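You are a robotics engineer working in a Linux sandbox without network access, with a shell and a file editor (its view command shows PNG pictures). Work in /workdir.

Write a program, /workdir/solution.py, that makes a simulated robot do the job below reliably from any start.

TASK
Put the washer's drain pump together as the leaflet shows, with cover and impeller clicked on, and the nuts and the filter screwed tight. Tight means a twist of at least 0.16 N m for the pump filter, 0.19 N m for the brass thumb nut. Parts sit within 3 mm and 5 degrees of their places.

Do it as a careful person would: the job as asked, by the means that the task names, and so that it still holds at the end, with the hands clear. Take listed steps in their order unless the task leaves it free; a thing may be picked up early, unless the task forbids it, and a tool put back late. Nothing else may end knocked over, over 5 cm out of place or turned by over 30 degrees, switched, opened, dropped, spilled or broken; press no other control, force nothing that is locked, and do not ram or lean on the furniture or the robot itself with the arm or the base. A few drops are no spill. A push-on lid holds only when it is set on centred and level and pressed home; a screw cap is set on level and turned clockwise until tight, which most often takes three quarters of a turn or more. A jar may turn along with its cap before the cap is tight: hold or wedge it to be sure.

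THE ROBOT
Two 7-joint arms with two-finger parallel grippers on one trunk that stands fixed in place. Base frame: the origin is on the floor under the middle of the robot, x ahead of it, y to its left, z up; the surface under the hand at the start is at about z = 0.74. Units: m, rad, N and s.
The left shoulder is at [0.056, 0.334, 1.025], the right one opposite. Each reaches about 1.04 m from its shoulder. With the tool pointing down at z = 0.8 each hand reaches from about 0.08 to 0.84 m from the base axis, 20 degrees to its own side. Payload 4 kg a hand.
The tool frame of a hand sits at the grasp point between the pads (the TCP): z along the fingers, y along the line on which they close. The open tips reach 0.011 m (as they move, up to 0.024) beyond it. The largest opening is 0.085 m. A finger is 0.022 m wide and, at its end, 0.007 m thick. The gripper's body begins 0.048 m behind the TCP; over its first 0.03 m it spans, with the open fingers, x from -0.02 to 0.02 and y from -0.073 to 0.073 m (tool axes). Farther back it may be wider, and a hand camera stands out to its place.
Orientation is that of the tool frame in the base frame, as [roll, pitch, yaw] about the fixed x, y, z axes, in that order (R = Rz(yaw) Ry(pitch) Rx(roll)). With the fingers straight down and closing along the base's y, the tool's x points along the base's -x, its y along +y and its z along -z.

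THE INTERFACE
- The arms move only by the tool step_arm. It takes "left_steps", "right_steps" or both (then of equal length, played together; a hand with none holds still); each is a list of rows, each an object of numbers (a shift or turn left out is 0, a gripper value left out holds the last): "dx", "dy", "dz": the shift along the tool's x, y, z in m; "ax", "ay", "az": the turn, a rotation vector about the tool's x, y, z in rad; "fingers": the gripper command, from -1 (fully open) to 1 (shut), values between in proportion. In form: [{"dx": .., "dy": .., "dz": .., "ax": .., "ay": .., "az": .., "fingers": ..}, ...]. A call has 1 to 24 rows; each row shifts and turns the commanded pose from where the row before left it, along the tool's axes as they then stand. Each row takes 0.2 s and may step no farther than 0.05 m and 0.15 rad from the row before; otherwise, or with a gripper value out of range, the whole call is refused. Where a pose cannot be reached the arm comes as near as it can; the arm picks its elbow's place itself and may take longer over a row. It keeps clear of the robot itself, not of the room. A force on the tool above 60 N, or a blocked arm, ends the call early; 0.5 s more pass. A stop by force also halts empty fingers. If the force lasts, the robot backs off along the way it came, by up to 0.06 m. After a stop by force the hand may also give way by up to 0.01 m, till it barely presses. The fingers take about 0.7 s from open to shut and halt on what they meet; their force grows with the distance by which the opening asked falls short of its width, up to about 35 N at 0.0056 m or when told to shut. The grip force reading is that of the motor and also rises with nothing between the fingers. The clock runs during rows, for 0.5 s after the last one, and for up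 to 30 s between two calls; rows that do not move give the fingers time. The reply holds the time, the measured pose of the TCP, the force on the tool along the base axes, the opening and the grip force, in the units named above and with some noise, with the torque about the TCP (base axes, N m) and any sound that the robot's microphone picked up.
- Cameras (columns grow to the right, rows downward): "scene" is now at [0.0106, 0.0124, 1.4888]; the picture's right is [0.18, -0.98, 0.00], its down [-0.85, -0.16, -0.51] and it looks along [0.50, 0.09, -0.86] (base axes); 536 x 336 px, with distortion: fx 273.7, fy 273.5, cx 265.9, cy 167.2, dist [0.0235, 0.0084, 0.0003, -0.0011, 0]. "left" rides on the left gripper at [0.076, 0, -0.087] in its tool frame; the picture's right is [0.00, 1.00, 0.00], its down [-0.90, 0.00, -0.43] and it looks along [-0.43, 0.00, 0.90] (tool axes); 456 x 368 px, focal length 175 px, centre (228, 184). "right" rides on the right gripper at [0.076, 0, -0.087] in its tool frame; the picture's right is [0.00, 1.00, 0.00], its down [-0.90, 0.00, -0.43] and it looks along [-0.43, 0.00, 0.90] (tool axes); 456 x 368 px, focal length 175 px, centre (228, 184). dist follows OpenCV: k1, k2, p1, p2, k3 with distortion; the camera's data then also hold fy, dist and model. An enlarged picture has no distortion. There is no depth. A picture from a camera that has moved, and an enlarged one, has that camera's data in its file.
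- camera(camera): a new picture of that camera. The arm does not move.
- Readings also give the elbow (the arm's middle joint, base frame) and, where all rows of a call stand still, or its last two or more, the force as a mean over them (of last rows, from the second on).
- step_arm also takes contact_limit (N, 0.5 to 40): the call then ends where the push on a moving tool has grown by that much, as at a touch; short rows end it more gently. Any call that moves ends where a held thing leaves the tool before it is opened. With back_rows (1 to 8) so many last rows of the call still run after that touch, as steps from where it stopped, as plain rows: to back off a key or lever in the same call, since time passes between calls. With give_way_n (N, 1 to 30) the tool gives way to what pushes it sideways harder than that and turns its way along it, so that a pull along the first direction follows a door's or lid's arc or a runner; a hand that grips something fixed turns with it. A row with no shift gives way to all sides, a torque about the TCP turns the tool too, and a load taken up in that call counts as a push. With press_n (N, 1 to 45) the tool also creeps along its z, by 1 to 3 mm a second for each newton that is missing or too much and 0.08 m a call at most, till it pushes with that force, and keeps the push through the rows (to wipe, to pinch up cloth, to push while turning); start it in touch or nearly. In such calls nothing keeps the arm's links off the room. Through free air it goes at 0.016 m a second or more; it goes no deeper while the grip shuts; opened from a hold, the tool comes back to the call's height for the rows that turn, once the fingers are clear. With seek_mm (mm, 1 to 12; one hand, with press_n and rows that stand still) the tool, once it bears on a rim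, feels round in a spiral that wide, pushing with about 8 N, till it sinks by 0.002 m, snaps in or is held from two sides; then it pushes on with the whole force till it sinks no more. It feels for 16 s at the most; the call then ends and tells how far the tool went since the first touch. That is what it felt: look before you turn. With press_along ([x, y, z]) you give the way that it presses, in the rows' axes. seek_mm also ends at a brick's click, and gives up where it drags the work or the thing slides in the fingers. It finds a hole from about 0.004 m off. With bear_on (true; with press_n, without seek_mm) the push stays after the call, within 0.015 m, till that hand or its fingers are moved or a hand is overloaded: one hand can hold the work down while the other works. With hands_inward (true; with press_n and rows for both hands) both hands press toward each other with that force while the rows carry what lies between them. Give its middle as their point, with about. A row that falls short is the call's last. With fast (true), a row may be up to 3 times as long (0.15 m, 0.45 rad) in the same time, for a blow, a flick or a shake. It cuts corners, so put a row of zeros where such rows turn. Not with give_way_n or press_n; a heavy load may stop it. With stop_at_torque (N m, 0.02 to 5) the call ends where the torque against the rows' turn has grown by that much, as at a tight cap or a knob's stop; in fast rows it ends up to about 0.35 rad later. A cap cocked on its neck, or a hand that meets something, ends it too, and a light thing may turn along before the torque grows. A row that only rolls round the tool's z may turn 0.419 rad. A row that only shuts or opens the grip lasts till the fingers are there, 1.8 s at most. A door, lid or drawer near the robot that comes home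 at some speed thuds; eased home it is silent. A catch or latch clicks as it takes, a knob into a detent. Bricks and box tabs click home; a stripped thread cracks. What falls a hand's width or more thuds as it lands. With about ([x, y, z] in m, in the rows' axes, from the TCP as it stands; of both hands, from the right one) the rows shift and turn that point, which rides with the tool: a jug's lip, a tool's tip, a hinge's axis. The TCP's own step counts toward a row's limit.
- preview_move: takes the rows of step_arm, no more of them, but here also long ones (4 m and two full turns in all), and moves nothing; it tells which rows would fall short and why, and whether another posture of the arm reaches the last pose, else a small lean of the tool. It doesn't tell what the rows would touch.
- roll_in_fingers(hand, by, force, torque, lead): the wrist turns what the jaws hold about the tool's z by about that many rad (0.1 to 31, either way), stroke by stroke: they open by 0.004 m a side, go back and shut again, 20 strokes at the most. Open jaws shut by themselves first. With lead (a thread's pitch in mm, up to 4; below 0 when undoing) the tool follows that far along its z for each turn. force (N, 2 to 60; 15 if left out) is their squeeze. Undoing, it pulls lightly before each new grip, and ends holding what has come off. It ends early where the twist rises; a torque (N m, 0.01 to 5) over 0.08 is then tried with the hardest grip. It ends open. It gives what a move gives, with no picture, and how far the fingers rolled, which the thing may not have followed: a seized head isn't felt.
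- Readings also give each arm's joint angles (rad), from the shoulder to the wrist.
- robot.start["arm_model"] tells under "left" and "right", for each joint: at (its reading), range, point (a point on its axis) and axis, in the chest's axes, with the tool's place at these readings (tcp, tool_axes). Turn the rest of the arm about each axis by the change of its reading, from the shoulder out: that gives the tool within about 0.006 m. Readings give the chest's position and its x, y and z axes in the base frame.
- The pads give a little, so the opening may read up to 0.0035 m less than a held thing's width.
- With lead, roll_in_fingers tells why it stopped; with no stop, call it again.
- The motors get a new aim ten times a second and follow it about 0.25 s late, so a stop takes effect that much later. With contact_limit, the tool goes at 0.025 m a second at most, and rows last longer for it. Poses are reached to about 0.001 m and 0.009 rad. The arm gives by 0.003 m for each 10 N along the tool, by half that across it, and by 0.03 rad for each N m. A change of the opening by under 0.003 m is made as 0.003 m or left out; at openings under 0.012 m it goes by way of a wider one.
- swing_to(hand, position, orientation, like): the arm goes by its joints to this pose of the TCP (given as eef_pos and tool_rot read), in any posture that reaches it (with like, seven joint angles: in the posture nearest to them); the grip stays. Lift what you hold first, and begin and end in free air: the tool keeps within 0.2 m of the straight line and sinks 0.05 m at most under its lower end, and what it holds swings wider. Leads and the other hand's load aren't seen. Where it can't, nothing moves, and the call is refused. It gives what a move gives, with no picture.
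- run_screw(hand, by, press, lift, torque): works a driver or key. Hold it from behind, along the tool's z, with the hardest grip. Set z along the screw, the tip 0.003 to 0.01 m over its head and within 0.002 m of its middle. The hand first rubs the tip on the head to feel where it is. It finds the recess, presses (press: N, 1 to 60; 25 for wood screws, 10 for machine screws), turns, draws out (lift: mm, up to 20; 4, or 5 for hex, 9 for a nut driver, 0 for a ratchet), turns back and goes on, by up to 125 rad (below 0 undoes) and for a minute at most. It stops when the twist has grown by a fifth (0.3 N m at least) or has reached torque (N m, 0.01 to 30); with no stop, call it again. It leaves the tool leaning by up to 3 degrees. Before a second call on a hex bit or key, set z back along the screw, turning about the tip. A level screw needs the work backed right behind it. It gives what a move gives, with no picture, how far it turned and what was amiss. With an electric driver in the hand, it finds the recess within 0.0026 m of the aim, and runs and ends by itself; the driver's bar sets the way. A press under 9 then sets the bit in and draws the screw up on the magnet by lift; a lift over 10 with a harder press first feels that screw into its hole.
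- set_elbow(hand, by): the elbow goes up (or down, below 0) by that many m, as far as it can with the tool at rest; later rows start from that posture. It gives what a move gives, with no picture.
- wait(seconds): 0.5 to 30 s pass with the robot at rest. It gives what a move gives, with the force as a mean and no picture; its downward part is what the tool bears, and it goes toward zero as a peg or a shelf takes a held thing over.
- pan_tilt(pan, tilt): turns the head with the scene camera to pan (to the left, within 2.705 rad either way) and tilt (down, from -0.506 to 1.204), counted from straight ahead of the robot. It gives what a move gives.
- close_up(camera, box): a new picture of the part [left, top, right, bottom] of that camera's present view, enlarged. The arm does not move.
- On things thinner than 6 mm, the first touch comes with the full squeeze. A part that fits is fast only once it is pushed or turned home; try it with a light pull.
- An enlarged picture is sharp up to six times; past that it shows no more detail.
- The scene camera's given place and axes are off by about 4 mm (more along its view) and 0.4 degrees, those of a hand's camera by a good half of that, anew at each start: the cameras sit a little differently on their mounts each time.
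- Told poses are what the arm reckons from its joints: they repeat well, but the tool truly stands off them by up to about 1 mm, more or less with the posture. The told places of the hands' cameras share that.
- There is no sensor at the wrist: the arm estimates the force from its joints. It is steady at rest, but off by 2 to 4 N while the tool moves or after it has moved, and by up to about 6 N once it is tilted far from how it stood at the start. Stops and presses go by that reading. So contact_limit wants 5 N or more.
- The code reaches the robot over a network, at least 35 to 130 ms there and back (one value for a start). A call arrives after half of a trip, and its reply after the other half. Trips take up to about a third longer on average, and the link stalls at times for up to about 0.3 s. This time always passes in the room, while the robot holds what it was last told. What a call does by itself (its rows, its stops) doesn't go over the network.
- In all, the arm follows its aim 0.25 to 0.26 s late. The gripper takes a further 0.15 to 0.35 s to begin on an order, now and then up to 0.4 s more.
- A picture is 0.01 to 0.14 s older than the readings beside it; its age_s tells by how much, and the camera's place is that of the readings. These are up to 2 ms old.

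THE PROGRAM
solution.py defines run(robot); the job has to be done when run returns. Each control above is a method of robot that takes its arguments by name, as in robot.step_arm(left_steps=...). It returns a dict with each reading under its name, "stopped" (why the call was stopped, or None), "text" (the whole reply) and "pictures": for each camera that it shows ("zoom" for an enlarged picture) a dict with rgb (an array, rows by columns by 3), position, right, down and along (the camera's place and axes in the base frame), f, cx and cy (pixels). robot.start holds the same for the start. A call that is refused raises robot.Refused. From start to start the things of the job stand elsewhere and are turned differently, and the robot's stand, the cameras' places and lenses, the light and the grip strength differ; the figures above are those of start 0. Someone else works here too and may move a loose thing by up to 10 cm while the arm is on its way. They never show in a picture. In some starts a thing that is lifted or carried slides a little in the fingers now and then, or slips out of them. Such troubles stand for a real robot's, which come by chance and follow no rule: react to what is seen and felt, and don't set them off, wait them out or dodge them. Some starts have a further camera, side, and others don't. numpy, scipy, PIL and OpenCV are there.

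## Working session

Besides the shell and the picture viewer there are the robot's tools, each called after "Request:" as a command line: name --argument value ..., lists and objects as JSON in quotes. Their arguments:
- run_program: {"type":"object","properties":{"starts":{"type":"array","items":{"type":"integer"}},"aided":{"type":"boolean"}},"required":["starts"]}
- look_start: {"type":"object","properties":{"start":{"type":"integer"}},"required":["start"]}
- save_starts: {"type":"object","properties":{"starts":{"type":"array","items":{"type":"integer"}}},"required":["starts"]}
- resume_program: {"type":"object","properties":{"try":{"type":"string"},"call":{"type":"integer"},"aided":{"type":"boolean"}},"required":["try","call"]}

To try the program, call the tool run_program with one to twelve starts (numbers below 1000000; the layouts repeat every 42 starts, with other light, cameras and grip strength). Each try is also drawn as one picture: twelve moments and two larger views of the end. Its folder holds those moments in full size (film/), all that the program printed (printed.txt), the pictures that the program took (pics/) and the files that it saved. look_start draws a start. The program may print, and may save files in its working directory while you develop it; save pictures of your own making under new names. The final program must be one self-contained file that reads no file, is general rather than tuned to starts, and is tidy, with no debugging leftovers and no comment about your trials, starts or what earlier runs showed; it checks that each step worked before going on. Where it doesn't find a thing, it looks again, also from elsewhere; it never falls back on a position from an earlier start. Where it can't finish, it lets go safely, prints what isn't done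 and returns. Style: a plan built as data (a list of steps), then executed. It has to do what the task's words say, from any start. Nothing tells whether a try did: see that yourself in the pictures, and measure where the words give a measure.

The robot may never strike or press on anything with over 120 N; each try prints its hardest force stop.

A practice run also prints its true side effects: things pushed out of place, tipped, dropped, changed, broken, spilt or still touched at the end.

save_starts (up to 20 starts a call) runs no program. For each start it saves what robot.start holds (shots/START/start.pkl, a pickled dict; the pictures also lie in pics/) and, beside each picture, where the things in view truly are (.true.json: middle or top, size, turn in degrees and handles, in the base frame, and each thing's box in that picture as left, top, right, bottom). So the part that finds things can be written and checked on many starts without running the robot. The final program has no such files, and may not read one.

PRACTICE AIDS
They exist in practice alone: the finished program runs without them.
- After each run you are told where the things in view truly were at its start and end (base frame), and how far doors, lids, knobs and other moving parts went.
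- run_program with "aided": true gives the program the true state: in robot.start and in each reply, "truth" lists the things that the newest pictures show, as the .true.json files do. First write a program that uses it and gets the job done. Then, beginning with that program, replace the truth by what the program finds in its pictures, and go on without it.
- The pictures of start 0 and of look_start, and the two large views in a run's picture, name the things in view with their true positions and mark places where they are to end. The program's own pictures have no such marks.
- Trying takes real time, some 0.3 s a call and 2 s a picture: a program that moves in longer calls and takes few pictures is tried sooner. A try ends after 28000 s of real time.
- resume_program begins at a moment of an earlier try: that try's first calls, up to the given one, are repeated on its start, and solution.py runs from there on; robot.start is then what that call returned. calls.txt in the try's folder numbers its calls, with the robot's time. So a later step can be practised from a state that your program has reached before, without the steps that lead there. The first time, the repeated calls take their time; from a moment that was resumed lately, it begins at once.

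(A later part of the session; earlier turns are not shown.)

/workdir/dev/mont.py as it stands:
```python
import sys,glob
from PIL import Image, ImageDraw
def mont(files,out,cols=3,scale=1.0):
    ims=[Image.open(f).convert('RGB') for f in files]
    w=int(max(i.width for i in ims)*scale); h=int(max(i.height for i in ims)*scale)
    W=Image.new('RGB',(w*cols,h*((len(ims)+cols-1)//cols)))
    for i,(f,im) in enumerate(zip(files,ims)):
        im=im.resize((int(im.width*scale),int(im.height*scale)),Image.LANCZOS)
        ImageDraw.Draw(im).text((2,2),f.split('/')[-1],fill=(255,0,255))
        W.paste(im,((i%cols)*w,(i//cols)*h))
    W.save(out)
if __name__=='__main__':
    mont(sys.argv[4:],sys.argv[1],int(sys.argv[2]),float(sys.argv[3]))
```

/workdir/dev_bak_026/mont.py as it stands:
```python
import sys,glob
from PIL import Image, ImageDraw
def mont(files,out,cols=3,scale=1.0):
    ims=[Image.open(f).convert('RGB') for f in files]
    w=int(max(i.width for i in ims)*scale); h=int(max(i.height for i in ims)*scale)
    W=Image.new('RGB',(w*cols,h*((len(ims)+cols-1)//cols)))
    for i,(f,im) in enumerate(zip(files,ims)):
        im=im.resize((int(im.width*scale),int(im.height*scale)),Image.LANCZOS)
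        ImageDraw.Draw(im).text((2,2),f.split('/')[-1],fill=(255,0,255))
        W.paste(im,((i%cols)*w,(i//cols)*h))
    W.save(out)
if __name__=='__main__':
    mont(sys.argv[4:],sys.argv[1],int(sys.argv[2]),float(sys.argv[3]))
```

Request:
run_program --starts '[0,5,6,8]' --aided true

```text
start 0: the program ran to its end; ended at 1111 s after 729 calls; force stops 0; side effects: none; picture: runs/027_start0/film.png
truly, at the start (base frame, m): magnet rotor middle [0.456, 0.262, 0.767], turned -42.0 degrees; shaft guide middle [0.395, 0.022, 0.748], turned 156.0 degrees; seal ring middle [0.727, 0.061, 0.744], turned 28.0 degrees; pump housing middle [0.661, -0.126, 0.776], turned -109.0 degrees; coil cover middle [0.415, -0.09, 0.751], turned -98.0 degrees; impeller middle [0.526, 0.276, 0.748], turned -65.0 degrees; pump filter middle [0.34, -0.18, 0.766], turned -39.0 degrees; brass thumb nut middle [0.537, 0.154, 0.747], turned -53.0 degrees; brass thumb nut middle [0.445, 0.081, 0.747], turned -172.0 degrees
truly, at the end (base frame, m): magnet rotor middle [0.6, 0.02, 0.795], turned 32.0 degrees; shaft guide middle [0.6, 0.02, 0.802], turned 112.0 degrees; seal ring middle [0.6, 0.02, 0.804], turned 65.0 degrees; pump housing middle [0.6, 0.021, 0.845], turned -90.0 degrees; coil cover middle [0.544, 0.02, 0.777], turned -90.0 degrees; impeller middle [0.6, 0.02, 0.819], turned -16.0 degrees; pump filter middle [0.6, 0.021, 0.87], turned 3.0 degrees; brass thumb nut middle [0.6, 0.087, 0.822], turned -125.0 degrees; brass thumb nut middle [0.6, -0.047, 0.822], turned -121.0 degrees
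Once more, as the left hand was stopped: stopped in row 7 (left hand): the held thing left the tool; the commanded pose is now the
The pump is put together.

start 5: the program ran to its end; ended at 1131 s after 744 calls; force stops 0; side effects: none; picture: runs/027_start5/film.png
truly, at the start (base frame, m): magnet rotor middle [0.478, 0.247, 0.767], turned -156.0 degrees; shaft guide middle [0.546, 0.17, 0.748], turned -32.0 degrees; seal ring middle [0.747, 0.082, 0.744], turned -158.0 degrees; pump housing middle [0.688, -0.18, 0.776], turned -84.0 degrees; coil cover middle [0.672, 0.315, 0.751], turned -99.0 degrees; impeller middle [0.591, 0.384, 0.748], turned 32.0 degrees; pump filter middle [0.459, -0.097, 0.766], turned -126.0 degrees; brass thumb nut middle [0.703, 0.196, 0.747], turned 114.0 degrees; brass thumb nut middle [0.476, 0.187, 0.747], turned -123.0 degrees
truly, at the end (base frame, m): magnet rotor middle [0.651, 0.07, 0.795], turned -155.0 degrees; shaft guide middle [0.65, 0.07, 0.802], turned -92.0 degrees; seal ring middle [0.65, 0.07, 0.804], turned -112.0 degrees; pump housing middle [0.651, 0.07, 0.845], turned -90.0 degrees; coil cover middle [0.594, 0.07, 0.777], turned -90.0 degrees; impeller middle [0.651, 0.07, 0.819], turned 75.0 degrees; pump filter middle [0.651, 0.07, 0.87], turned -165.0 degrees; brass thumb nut middle [0.65, 0.003, 0.822], turned -89.0 degrees; brass thumb nut middle [0.65, 0.137, 0.822], turned -179.0 degrees
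The pump is put together.

start 6: the program ran to its end; ended at 529 s after 504 calls; force stops 0; side effects: none; picture: runs/027_start6/film.png
truly, at the start (base frame, m): magnet rotor middle [0.649, -0.158, 0.767], turned -91.0 degrees; shaft guide middle [0.348, 0.241, 0.748], turned 100.0 degrees; seal ring middle [0.644, 0.138, 0.744], turned -99.0 degrees; pump housing middle [0.628, -0.305, 0.776], turned -73.0 degrees; coil cover middle [0.699, -0.097, 0.751], turned -13.0 degrees; impeller middle [0.42, 0.044, 0.748], turned 124.0 degrees; pump filter middle [0.452, -0.181, 0.766], turned -109.0 degrees; brass thumb nut middle [0.682, 0.049, 0.747], turned 119.0 degrees; brass thumb nut middle [0.587, -0.165, 0.747], turned 116.0 degrees
truly, at the end (base frame, m): magnet rotor middle [0.6, -0.03, 0.795], turned 44.0 degrees; shaft guide middle [0.302, 0.207, 0.748], turned 100.0 degrees; seal ring middle [0.644, 0.138, 0.744], turned -99.0 degrees; pump housing middle [0.628, -0.305, 0.776], turned -73.0 degrees; coil cover middle [0.544, -0.03, 0.777], turned -90.0 degrees; impeller middle [0.42, 0.044, 0.748], turned 124.0 degrees; pump filter middle [0.452, -0.181, 0.766], turned -109.0 degrees; brass thumb nut middle [0.682, 0.049, 0.747], turned 119.0 degrees; brass thumb nut middle [0.587, -0.165, 0.747], turned 116.0 degrees
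Once more, as the shaft guide is not where it was.
Once more, as the shaft guide is nowhere to be seen.
Once more, as the shaft guide is nowhere to be seen.
Once more, as the shaft guide is nowhere to be seen.
Once more, as the shaft guide is nowhere to be seen.
Once more, as the shaft guide is nowhere to be seen.
Stopped, as the shaft guide could not be fitted. Not done: shaft guide, impeller, seal ring, pump housing, brass thumb nut, brass

start 8: the program ran to its end; ended at 657 s after 607 calls; force stops 0; side effects: none; picture: runs/027_start8/film.png
truly, at the start (base frame, m): magnet rotor middle [0.56, 0.278, 0.767], turned 39.0 degrees; shaft guide middle [0.612, 0.253, 0.748], turned 59.0 degrees; seal ring middle [0.429, 0.038, 0.744], turned 109.0 degrees; pump housing middle [0.78, -0.176, 0.776], turned 72.0 degrees; coil cover middle [0.453, 0.19, 0.751], turned 74.0 degrees; impeller middle [0.569, 0.349, 0.748], turned 50.0 degrees; pump filter middle [0.431, -0.219, 0.766], turned 102.0 degrees; brass thumb nut middle [0.535, -0.134, 0.747], turned -177.0 degrees; brass thumb nut middle [0.443, -0.065, 0.747], turned 26.0 degrees
truly, at the end (base frame, m): magnet rotor middle [0.6, 0.07, 0.795], turned 70.0 degrees; shaft guide middle [0.6, 0.07, 0.802], turned 88.0 degrees; seal ring middle [0.601, 0.07, 0.804], turned 91.0 degrees; pump housing middle [0.574, -0.082, 0.784], turned 73.0 degrees; coil cover middle [0.544, 0.07, 0.777], turned 90.0 degrees; impeller middle [0.6, 0.07, 0.819], turned 60.0 degrees; pump filter middle [0.431, -0.219, 0.766], turned 102.0 degrees; brass thumb nut middle [0.535, -0.134, 0.747], turned -177.0 degrees; brass thumb nut middle [0.443, -0.065, 0.747], turned 26.0 degrees
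Once more, as the left hand was stopped: stopped in row 5 (left hand): the held thing left the tool; the commanded pose is now the
Once more, as the right hand was stopped: stopped in row 15 (right hand): the held thing left the tool; the commanded pose is now 
Once more, as the pump housing is nowhere to be seen.
Once more, as the pump housing is nowhere to be seen.
Once more, as the pump housing is nowhere to be seen.
Once more, as the pump housing is nowhere to be seen.
Once more, as the pump housing is nowhere to be seen.
Stopped, as the pump housing could not be fitted. Not done: pump housing, brass thumb nut, brass thumb nut, pump filter.
```

```bash
cd /workdir/runs; for s in 0 8; do echo == $s; grep -B3 -A1 "left the tool; the" 027_start$s/log.txt | grep -v "^>>" | cut -c1-200; done; echo; grep "fit.* guide" 027_start6/log.txt | cut -c1-130 | head -12;  grep "fit.* housing" 027_start8/log.txt | cut -c1-150 | head -14; grep -h "tight\|lower" 027*/log.txt | awk '{$1=$1;printf "%s;", $0}'
```

```text
== 0
#619 t913 step_ l n1  p[ 320.  -187.8   39. ] h-154 f[-0.6  0.   0.7] tz-0.090 g72.4/0 j[-0.6  1.1  1.4  0.7] 
#620 t915 step_ l n1  p[ 320.  -188.1   39.4] h-155 f[0.1 0.4 3.2] tz-0.060 g58.1/34 j[-0.6  1.1  1.4  0.7] 
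#621 t917 step_ l n24  p[ 320.7 -188.1  175.2] h-155 f[ 0.   0.3 -1.1] tz-0.280 g0.0/15 j[-0.7  1.1  1.6  0.9] stopped in row 7 (left hand): the held thing left the tool
#622 t918 step_ l n1  p[ 320.5 -188.1  174.8] h-155 f[ 0.1  0.5 -0.9] tz-0.260 g11.9/0 j[-0.7  1.1  1.6  0.9] 
== 8
#148 t177 step_ l n1  p[412.4  20.7  27.6] h-45 f[ 1.  -1.   2.1] tz0.100 g22.0/0 j[-0.2  0.2  0.6 -0.1] 
#149 t178 step_ l n1  p[412.3  20.6  26.6] h-45 f[ 2.1 -0.9  1.3] tz0.130 g8.0/33 j[-0.2  0.2  0.6 -0.2] 
#150 t180 step_ l n13  p[412.9  21.  114.3] h-45 f[ 1.2 -1.9  0.5] tz-0.020 g0.0/27 j[-0.2  0.2  0.8 -0.1] stopped in row 5 (left hand): the held thing left the tool
#151 t181 step_ l n1  p[412.9  21.  113.9] h-45 f[ 0.9 -2.1  1.2] tz0.010 g12.0/0 j[-0.2  0.2  0.8 -0.1] 
--
#244 t290 step_ r n1  p[ 774.6 -178.    79. ] h11 f[ 0.2 -0.1  0.5] tz0.010 g70.5/0 j[-0.   0.1  0.6 -0.1] 
#245 t292 step_ r n1  p[ 774.1 -177.6   79. ] h12 f[ 0.4 -0.5  1. ] tz0.070 g55.7/33 j[-0.1  0.1  0.6 -0.1] 
#246 t295 step_ r n24  p[579.8 -65.1 180.6] h41 f[0.5 0.  0.4] tz0.020 g0.0/0 j[-0.3  0.1  0.6  0.2] stopped in row 15 (right hand): the held thing left the tool
#247 t297 step_ r n1  p[579.8 -65.2 180.4] h41 f[0.3 0.4 0.4] tz0.020 g12.0/0 j[-0.3  0.1  0.6  0.2] 

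   fit9 guide share 0.65 at [348.6 241.1   0. ] rot [ 0.  0. -0.] moved [ 0.6 -0.5  0. ] recognise [64] 0.0s
   fit10 guide share 0.62 at [348.6 240.9   0.1] rot [0. 0. 0.] moved [ 0.6 -0.6  0.1] recognise [62] 0.0s
   fit12 guide share 0.20 at [803.7 163.7  -0. ] rot [ 0.  0. -0.] moved [ 0.1 16.4 -0. ] recognise [12, 14, 17, 19] 0.1s
   fit13 guide share 0.28 at [858.1  14.9   0. ] rot [-0.  0. -0.] moved [-0.1  0.3  0. ] recognise [27, 20, 13] 0.1s
   fit14 guide share 0.19 at [803.  -16.6   0.1] rot [-0.  0. -0.] moved [-10.8 -32.7   0.1] recognise [15, 14, 18, 17] 0.1s
   fit15 guide share 0.15 at [ 817.3 -227.1    0. ] rot [-0. -0. -0.] moved [-0.3 -0.2  0. ] recognise [14, 13, 14, 11] 0.1s
   fit16 guide share 0.58 at [884.9 -35.5  -0. ] rot [-0.  0. -0.] moved [14.2 -2.8 -0. ] recognise [20, 22, 57, 14] 0.1s
   fit17 guide share 0.17 at [815.8 -44.8  -0. ] rot [ 0. -0.  0.] moved [ 0.4 -0.2 -0. ] recognise [17, 14, 15] 0.1s
   fit18 guide share 0.77 at [348.3 241.   -0.1] rot [ 0. -0. -0.] moved [ 0.3 -0.5 -0.1] recognise [77] 0.0s
   fit31 guide share 0.01 at [340.1 239.5  -0. ] rot [ 0. -0.  0.] moved [-1.3 -0.5  0. ] take [0, 2] 0.1s
   fit37 guide share 0.59 at [302.8 207.1   0.1] rot [0. 0. 0.] moved [-0.8 -0.5  0.1] recognise [59] 0.0s
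   fit39 guide share 0.15 at [804.3 146.8  -0. ] rot [-0.  0.  0.] moved [ 0.7 -0.  -0. ] recognise [15, 17, 14, 18] 0.2s
   fit6 housing share 0.82 at [ 781.  -176.3   -0.1] rot [ -0.3   0.  161.7] moved [-2.   1.7 -0.1] recognise [82, 54, 16] 0.1s
   fit7 housing share 0.42 at [ 778.8 -184.    -0.2] rot [  0.    0.  -18.4] moved [-1.2  2.  -0.2] recognise [38, 41, 19, 21] 0.2s
   fit12 housing share 0.32 at [880.7 347.6  -0. ] rot [-0.   0.  -2.6] moved [62.7 12.6 -0. ] recognise [24, 25, 24, 32] 0.2s
   fit13 housing share 0.93 at [ 780.  -176.3    0.1] rot [ -0.1  -0.  161.8] moved [-1.  -0.3  0.1] recognise [80, 92, 49, 47] 0.2s
   fit34 housing share 0.84 at [ 780.7 -176.3   -0. ] rot [ -0.3   0.  161.7] moved [-2.3  1.7 -0. ] recognise [84, 69, 26] 0.1s
   fit35 housing share 0.42 at [ 779.4 -181.9   -0.2] rot [  0.    0.  -18.5] moved [ 1.4  2.1 -0.2] recognise [41, 37, 21, 23] 0.2s
   fit39 housing share 0.34 at [881.  357.1   0. ] rot [ 0.   0.  -0.5] moved [63.  22.1  0. ] recognise [24, 26, 33, 23] 0.2s
   fit40 housing share 0.44 at [878.8 209.2   0. ] rot [-0.   0.   0.3] moved [ 46.8 -11.8   0. ] recognise [25, 28, 43, 43] 0.2s
   fit41 housing share 0.92 at [ 779.9 -176.6    0.1] rot [ -0.1   0.  161.8] moved [-0.1 -0.6  0.1] recognise [79, 92, 50, 47] 0.2s
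   fit48 housing share 0.84 at [ 780.2 -176.2    0.3] rot [ -0.1   0.1 161.6] moved [0.3 0.4 0.2] take [83] 0.1s
   fit49 housing share 0.22 at [571.3 -77.   -0.1] rot [  0.    0.  -15.7] moved [ 1.3 -0.  -0.1] recognise [21, 14, 18, 17] 0.2s
   fit50 housing share 0.29 at [600.2  -9.4  -0.2] rot [  -0.1   -0.  -175.5] moved [24.2 33.6 -0.2] recognise [16, 16, 29, 18] 0.2s
   fit51 housing share 0.23 at [590.4 -88.7   0. ] rot [ -0.   -0.  175.3] moved [-0.6  1.3  0. ] recognise [22, 25, 22, 21] 0.2s
   fit54 housing share 0.21 at [536.  -31.7   0. ] rot [ -0.    0.  103.2] moved [-0.   0.3  0. ] recognise [21, 19, 23, 19] 0.2s
lower True [0.3 0.5 0.9];lower True [ 0.4 -0.1 0.4];lower True [0.2 0.1 0.4];lower True [ 0.3 -0.3 -0.5];lower True [ 0.6 0.1 -2.3];lower True [0.2 0. 0.6];lower True [-0. -0.4 0.4];tight [35.];lower True [0.5 0.2 0.2];tight [43.];lower True [ 0.2 0.2 -0.5];tight [27. 29.];lower True [0.1 0. 0.5];lower True [ 0.4 -0.3 0.9];lower True [-0. 0.2 -0. ];lower True [ 0.5 -0.6 -0.8];lower True [ 0.2 -0.5 -1.6];lower True [ 0.5 -0.3 -0.1];lower True [-1.4 0.5 0.3];tight [42.];lower True [-0.6 0. -0. ];tight [ 24. 14. 19. 14. -11. 32. 24. 23. 18. 21. 10. 2. 29.];lower True [ 0.8 -0.3 -0. ];tight [27. 21. 95.];lower True [-0.6 0.4 0.6];lower True [ 0.3 -0.1 0.3];lower True [0.8 0. 0.8];lower True [-0.1 0.3 -0.4];lower True [ 0.3 -0.5 -0.4];lower True [-0. 0.1 -0.7];lower True [-0.5 -0. -2.3];
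```

View /workdir/runs/027_start8/film.png

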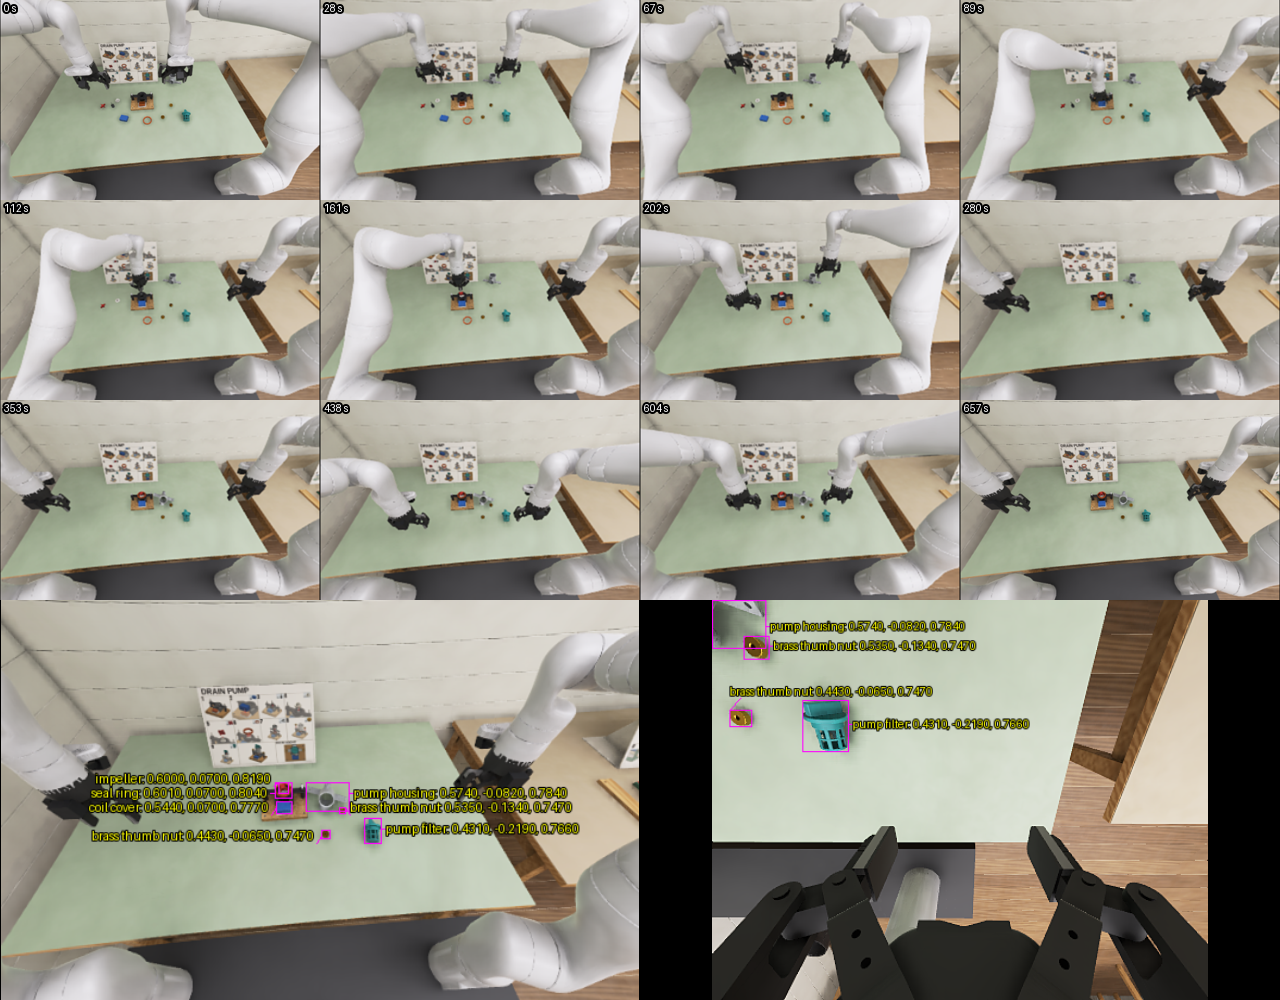

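```bash
cd /workdir; grep "fit.* guide" runs/027_start6/log.txt | awk '$4>0.4' | cut -c1-110 | sed -n '5,14p'; python3 dev/mont.py /tmp/m.png 4 0.55 runs/027_start6/fit009_guide.jpg runs/027_start6/fit018_guide.jpg runs/027_start6/fit037_guide.jpg runs/027_start6/fit016_guide.jpg runs/027_start8/fit049_housing.jpg runs/027_start8/fit050_housing.jpg runs/027_start8/fit051_housing.jpg runs/027_start8/fit054_housing.jpg; grep -h "fit.* recognise" runs/027*/log.txt | awk '$4>0.45{a[$2]=a[$2]" "int($4*100)} END{for(k in a)print k,a[k]}' | cut -c1-300
```

```text
   fit37 guide share 0.59 at [302.8 207.1   0.1] rot [0. 0. 0.] moved [-0.8 -0.5  0.1] recognise [59] 0.0s
   fit45 guide share 0.60 at [302.6 207.1   0.1] rot [-0.  0.  0.] moved [0.6 0.7 0.1] recognise [59] 0.0s
   fit53 guide share 0.66 at [883.7  45.9  -0. ] rot [-0. -0.  0.] moved [ 0.5  0.7 -0. ] recognise [66, 17, 1
   fit58 guide share 0.63 at [302.6 207.4  -0.1] rot [0. 0. 0.] moved [ 0.6 -0.6 -0.1] recognise [62] 0.0s
   fit59 guide share 0.63 at [302.6 207.5  -0.1] rot [ 0.  0. -0.] moved [ 0.6 -0.5 -0.1] recognise [62] 0.0s
   fit65 guide share 0.60 at [302.9 207.3   0.1] rot [0. 0. 0.] moved [-0.7 -0.3  0.1] recognise [60] 0.0s
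   fit73 guide share 0.59 at [302.6 207.2  -0. ] rot [-0.  0.  0.] moved [ 0.6  0.7 -0. ] recognise [58] 0.0s
   fit74 guide share 0.60 at [302.6 207.2  -0.1] rot [-0.  0.  0.] moved [ 0.6  0.8 -0.1] recognise [60] 0.0s
   fit80 guide share 0.57 at [302.7 207.3  -0. ] rot [0. 0. 0.] moved [-0.9 -0.7 -0. ] recognise [57] 0.0s
   fit87 guide share 0.62 at [302.7 207.2   0.1] rot [-0.  0.  0.] moved [0.7 0.8 0.1] recognise [62] 0.0s
rotor  89 93 85 89
guide  70 65 65 62 57 77 59 60 66 63 63 60 59 60 56 62 61 61 63 48 60 63 82
nut  76 86 63 65 95 65 82 88 83 82 84 85 83 87 81 88 83 88 90 86 87 84 91 87 92 87 92 86 92 87 85 75
body  84 81 83 87
ring  96 96 92 90 92 91 91 92 96 98
filter  84 87 81 93 86 89 88 87 89 88 88 95 94 96 94 94 95 94
cover  95 100 99 98
impeller  93 93 94 93 92 93 93 92 97
housing  90 92 87 88 88 89 86 89 82 93 84 92
```

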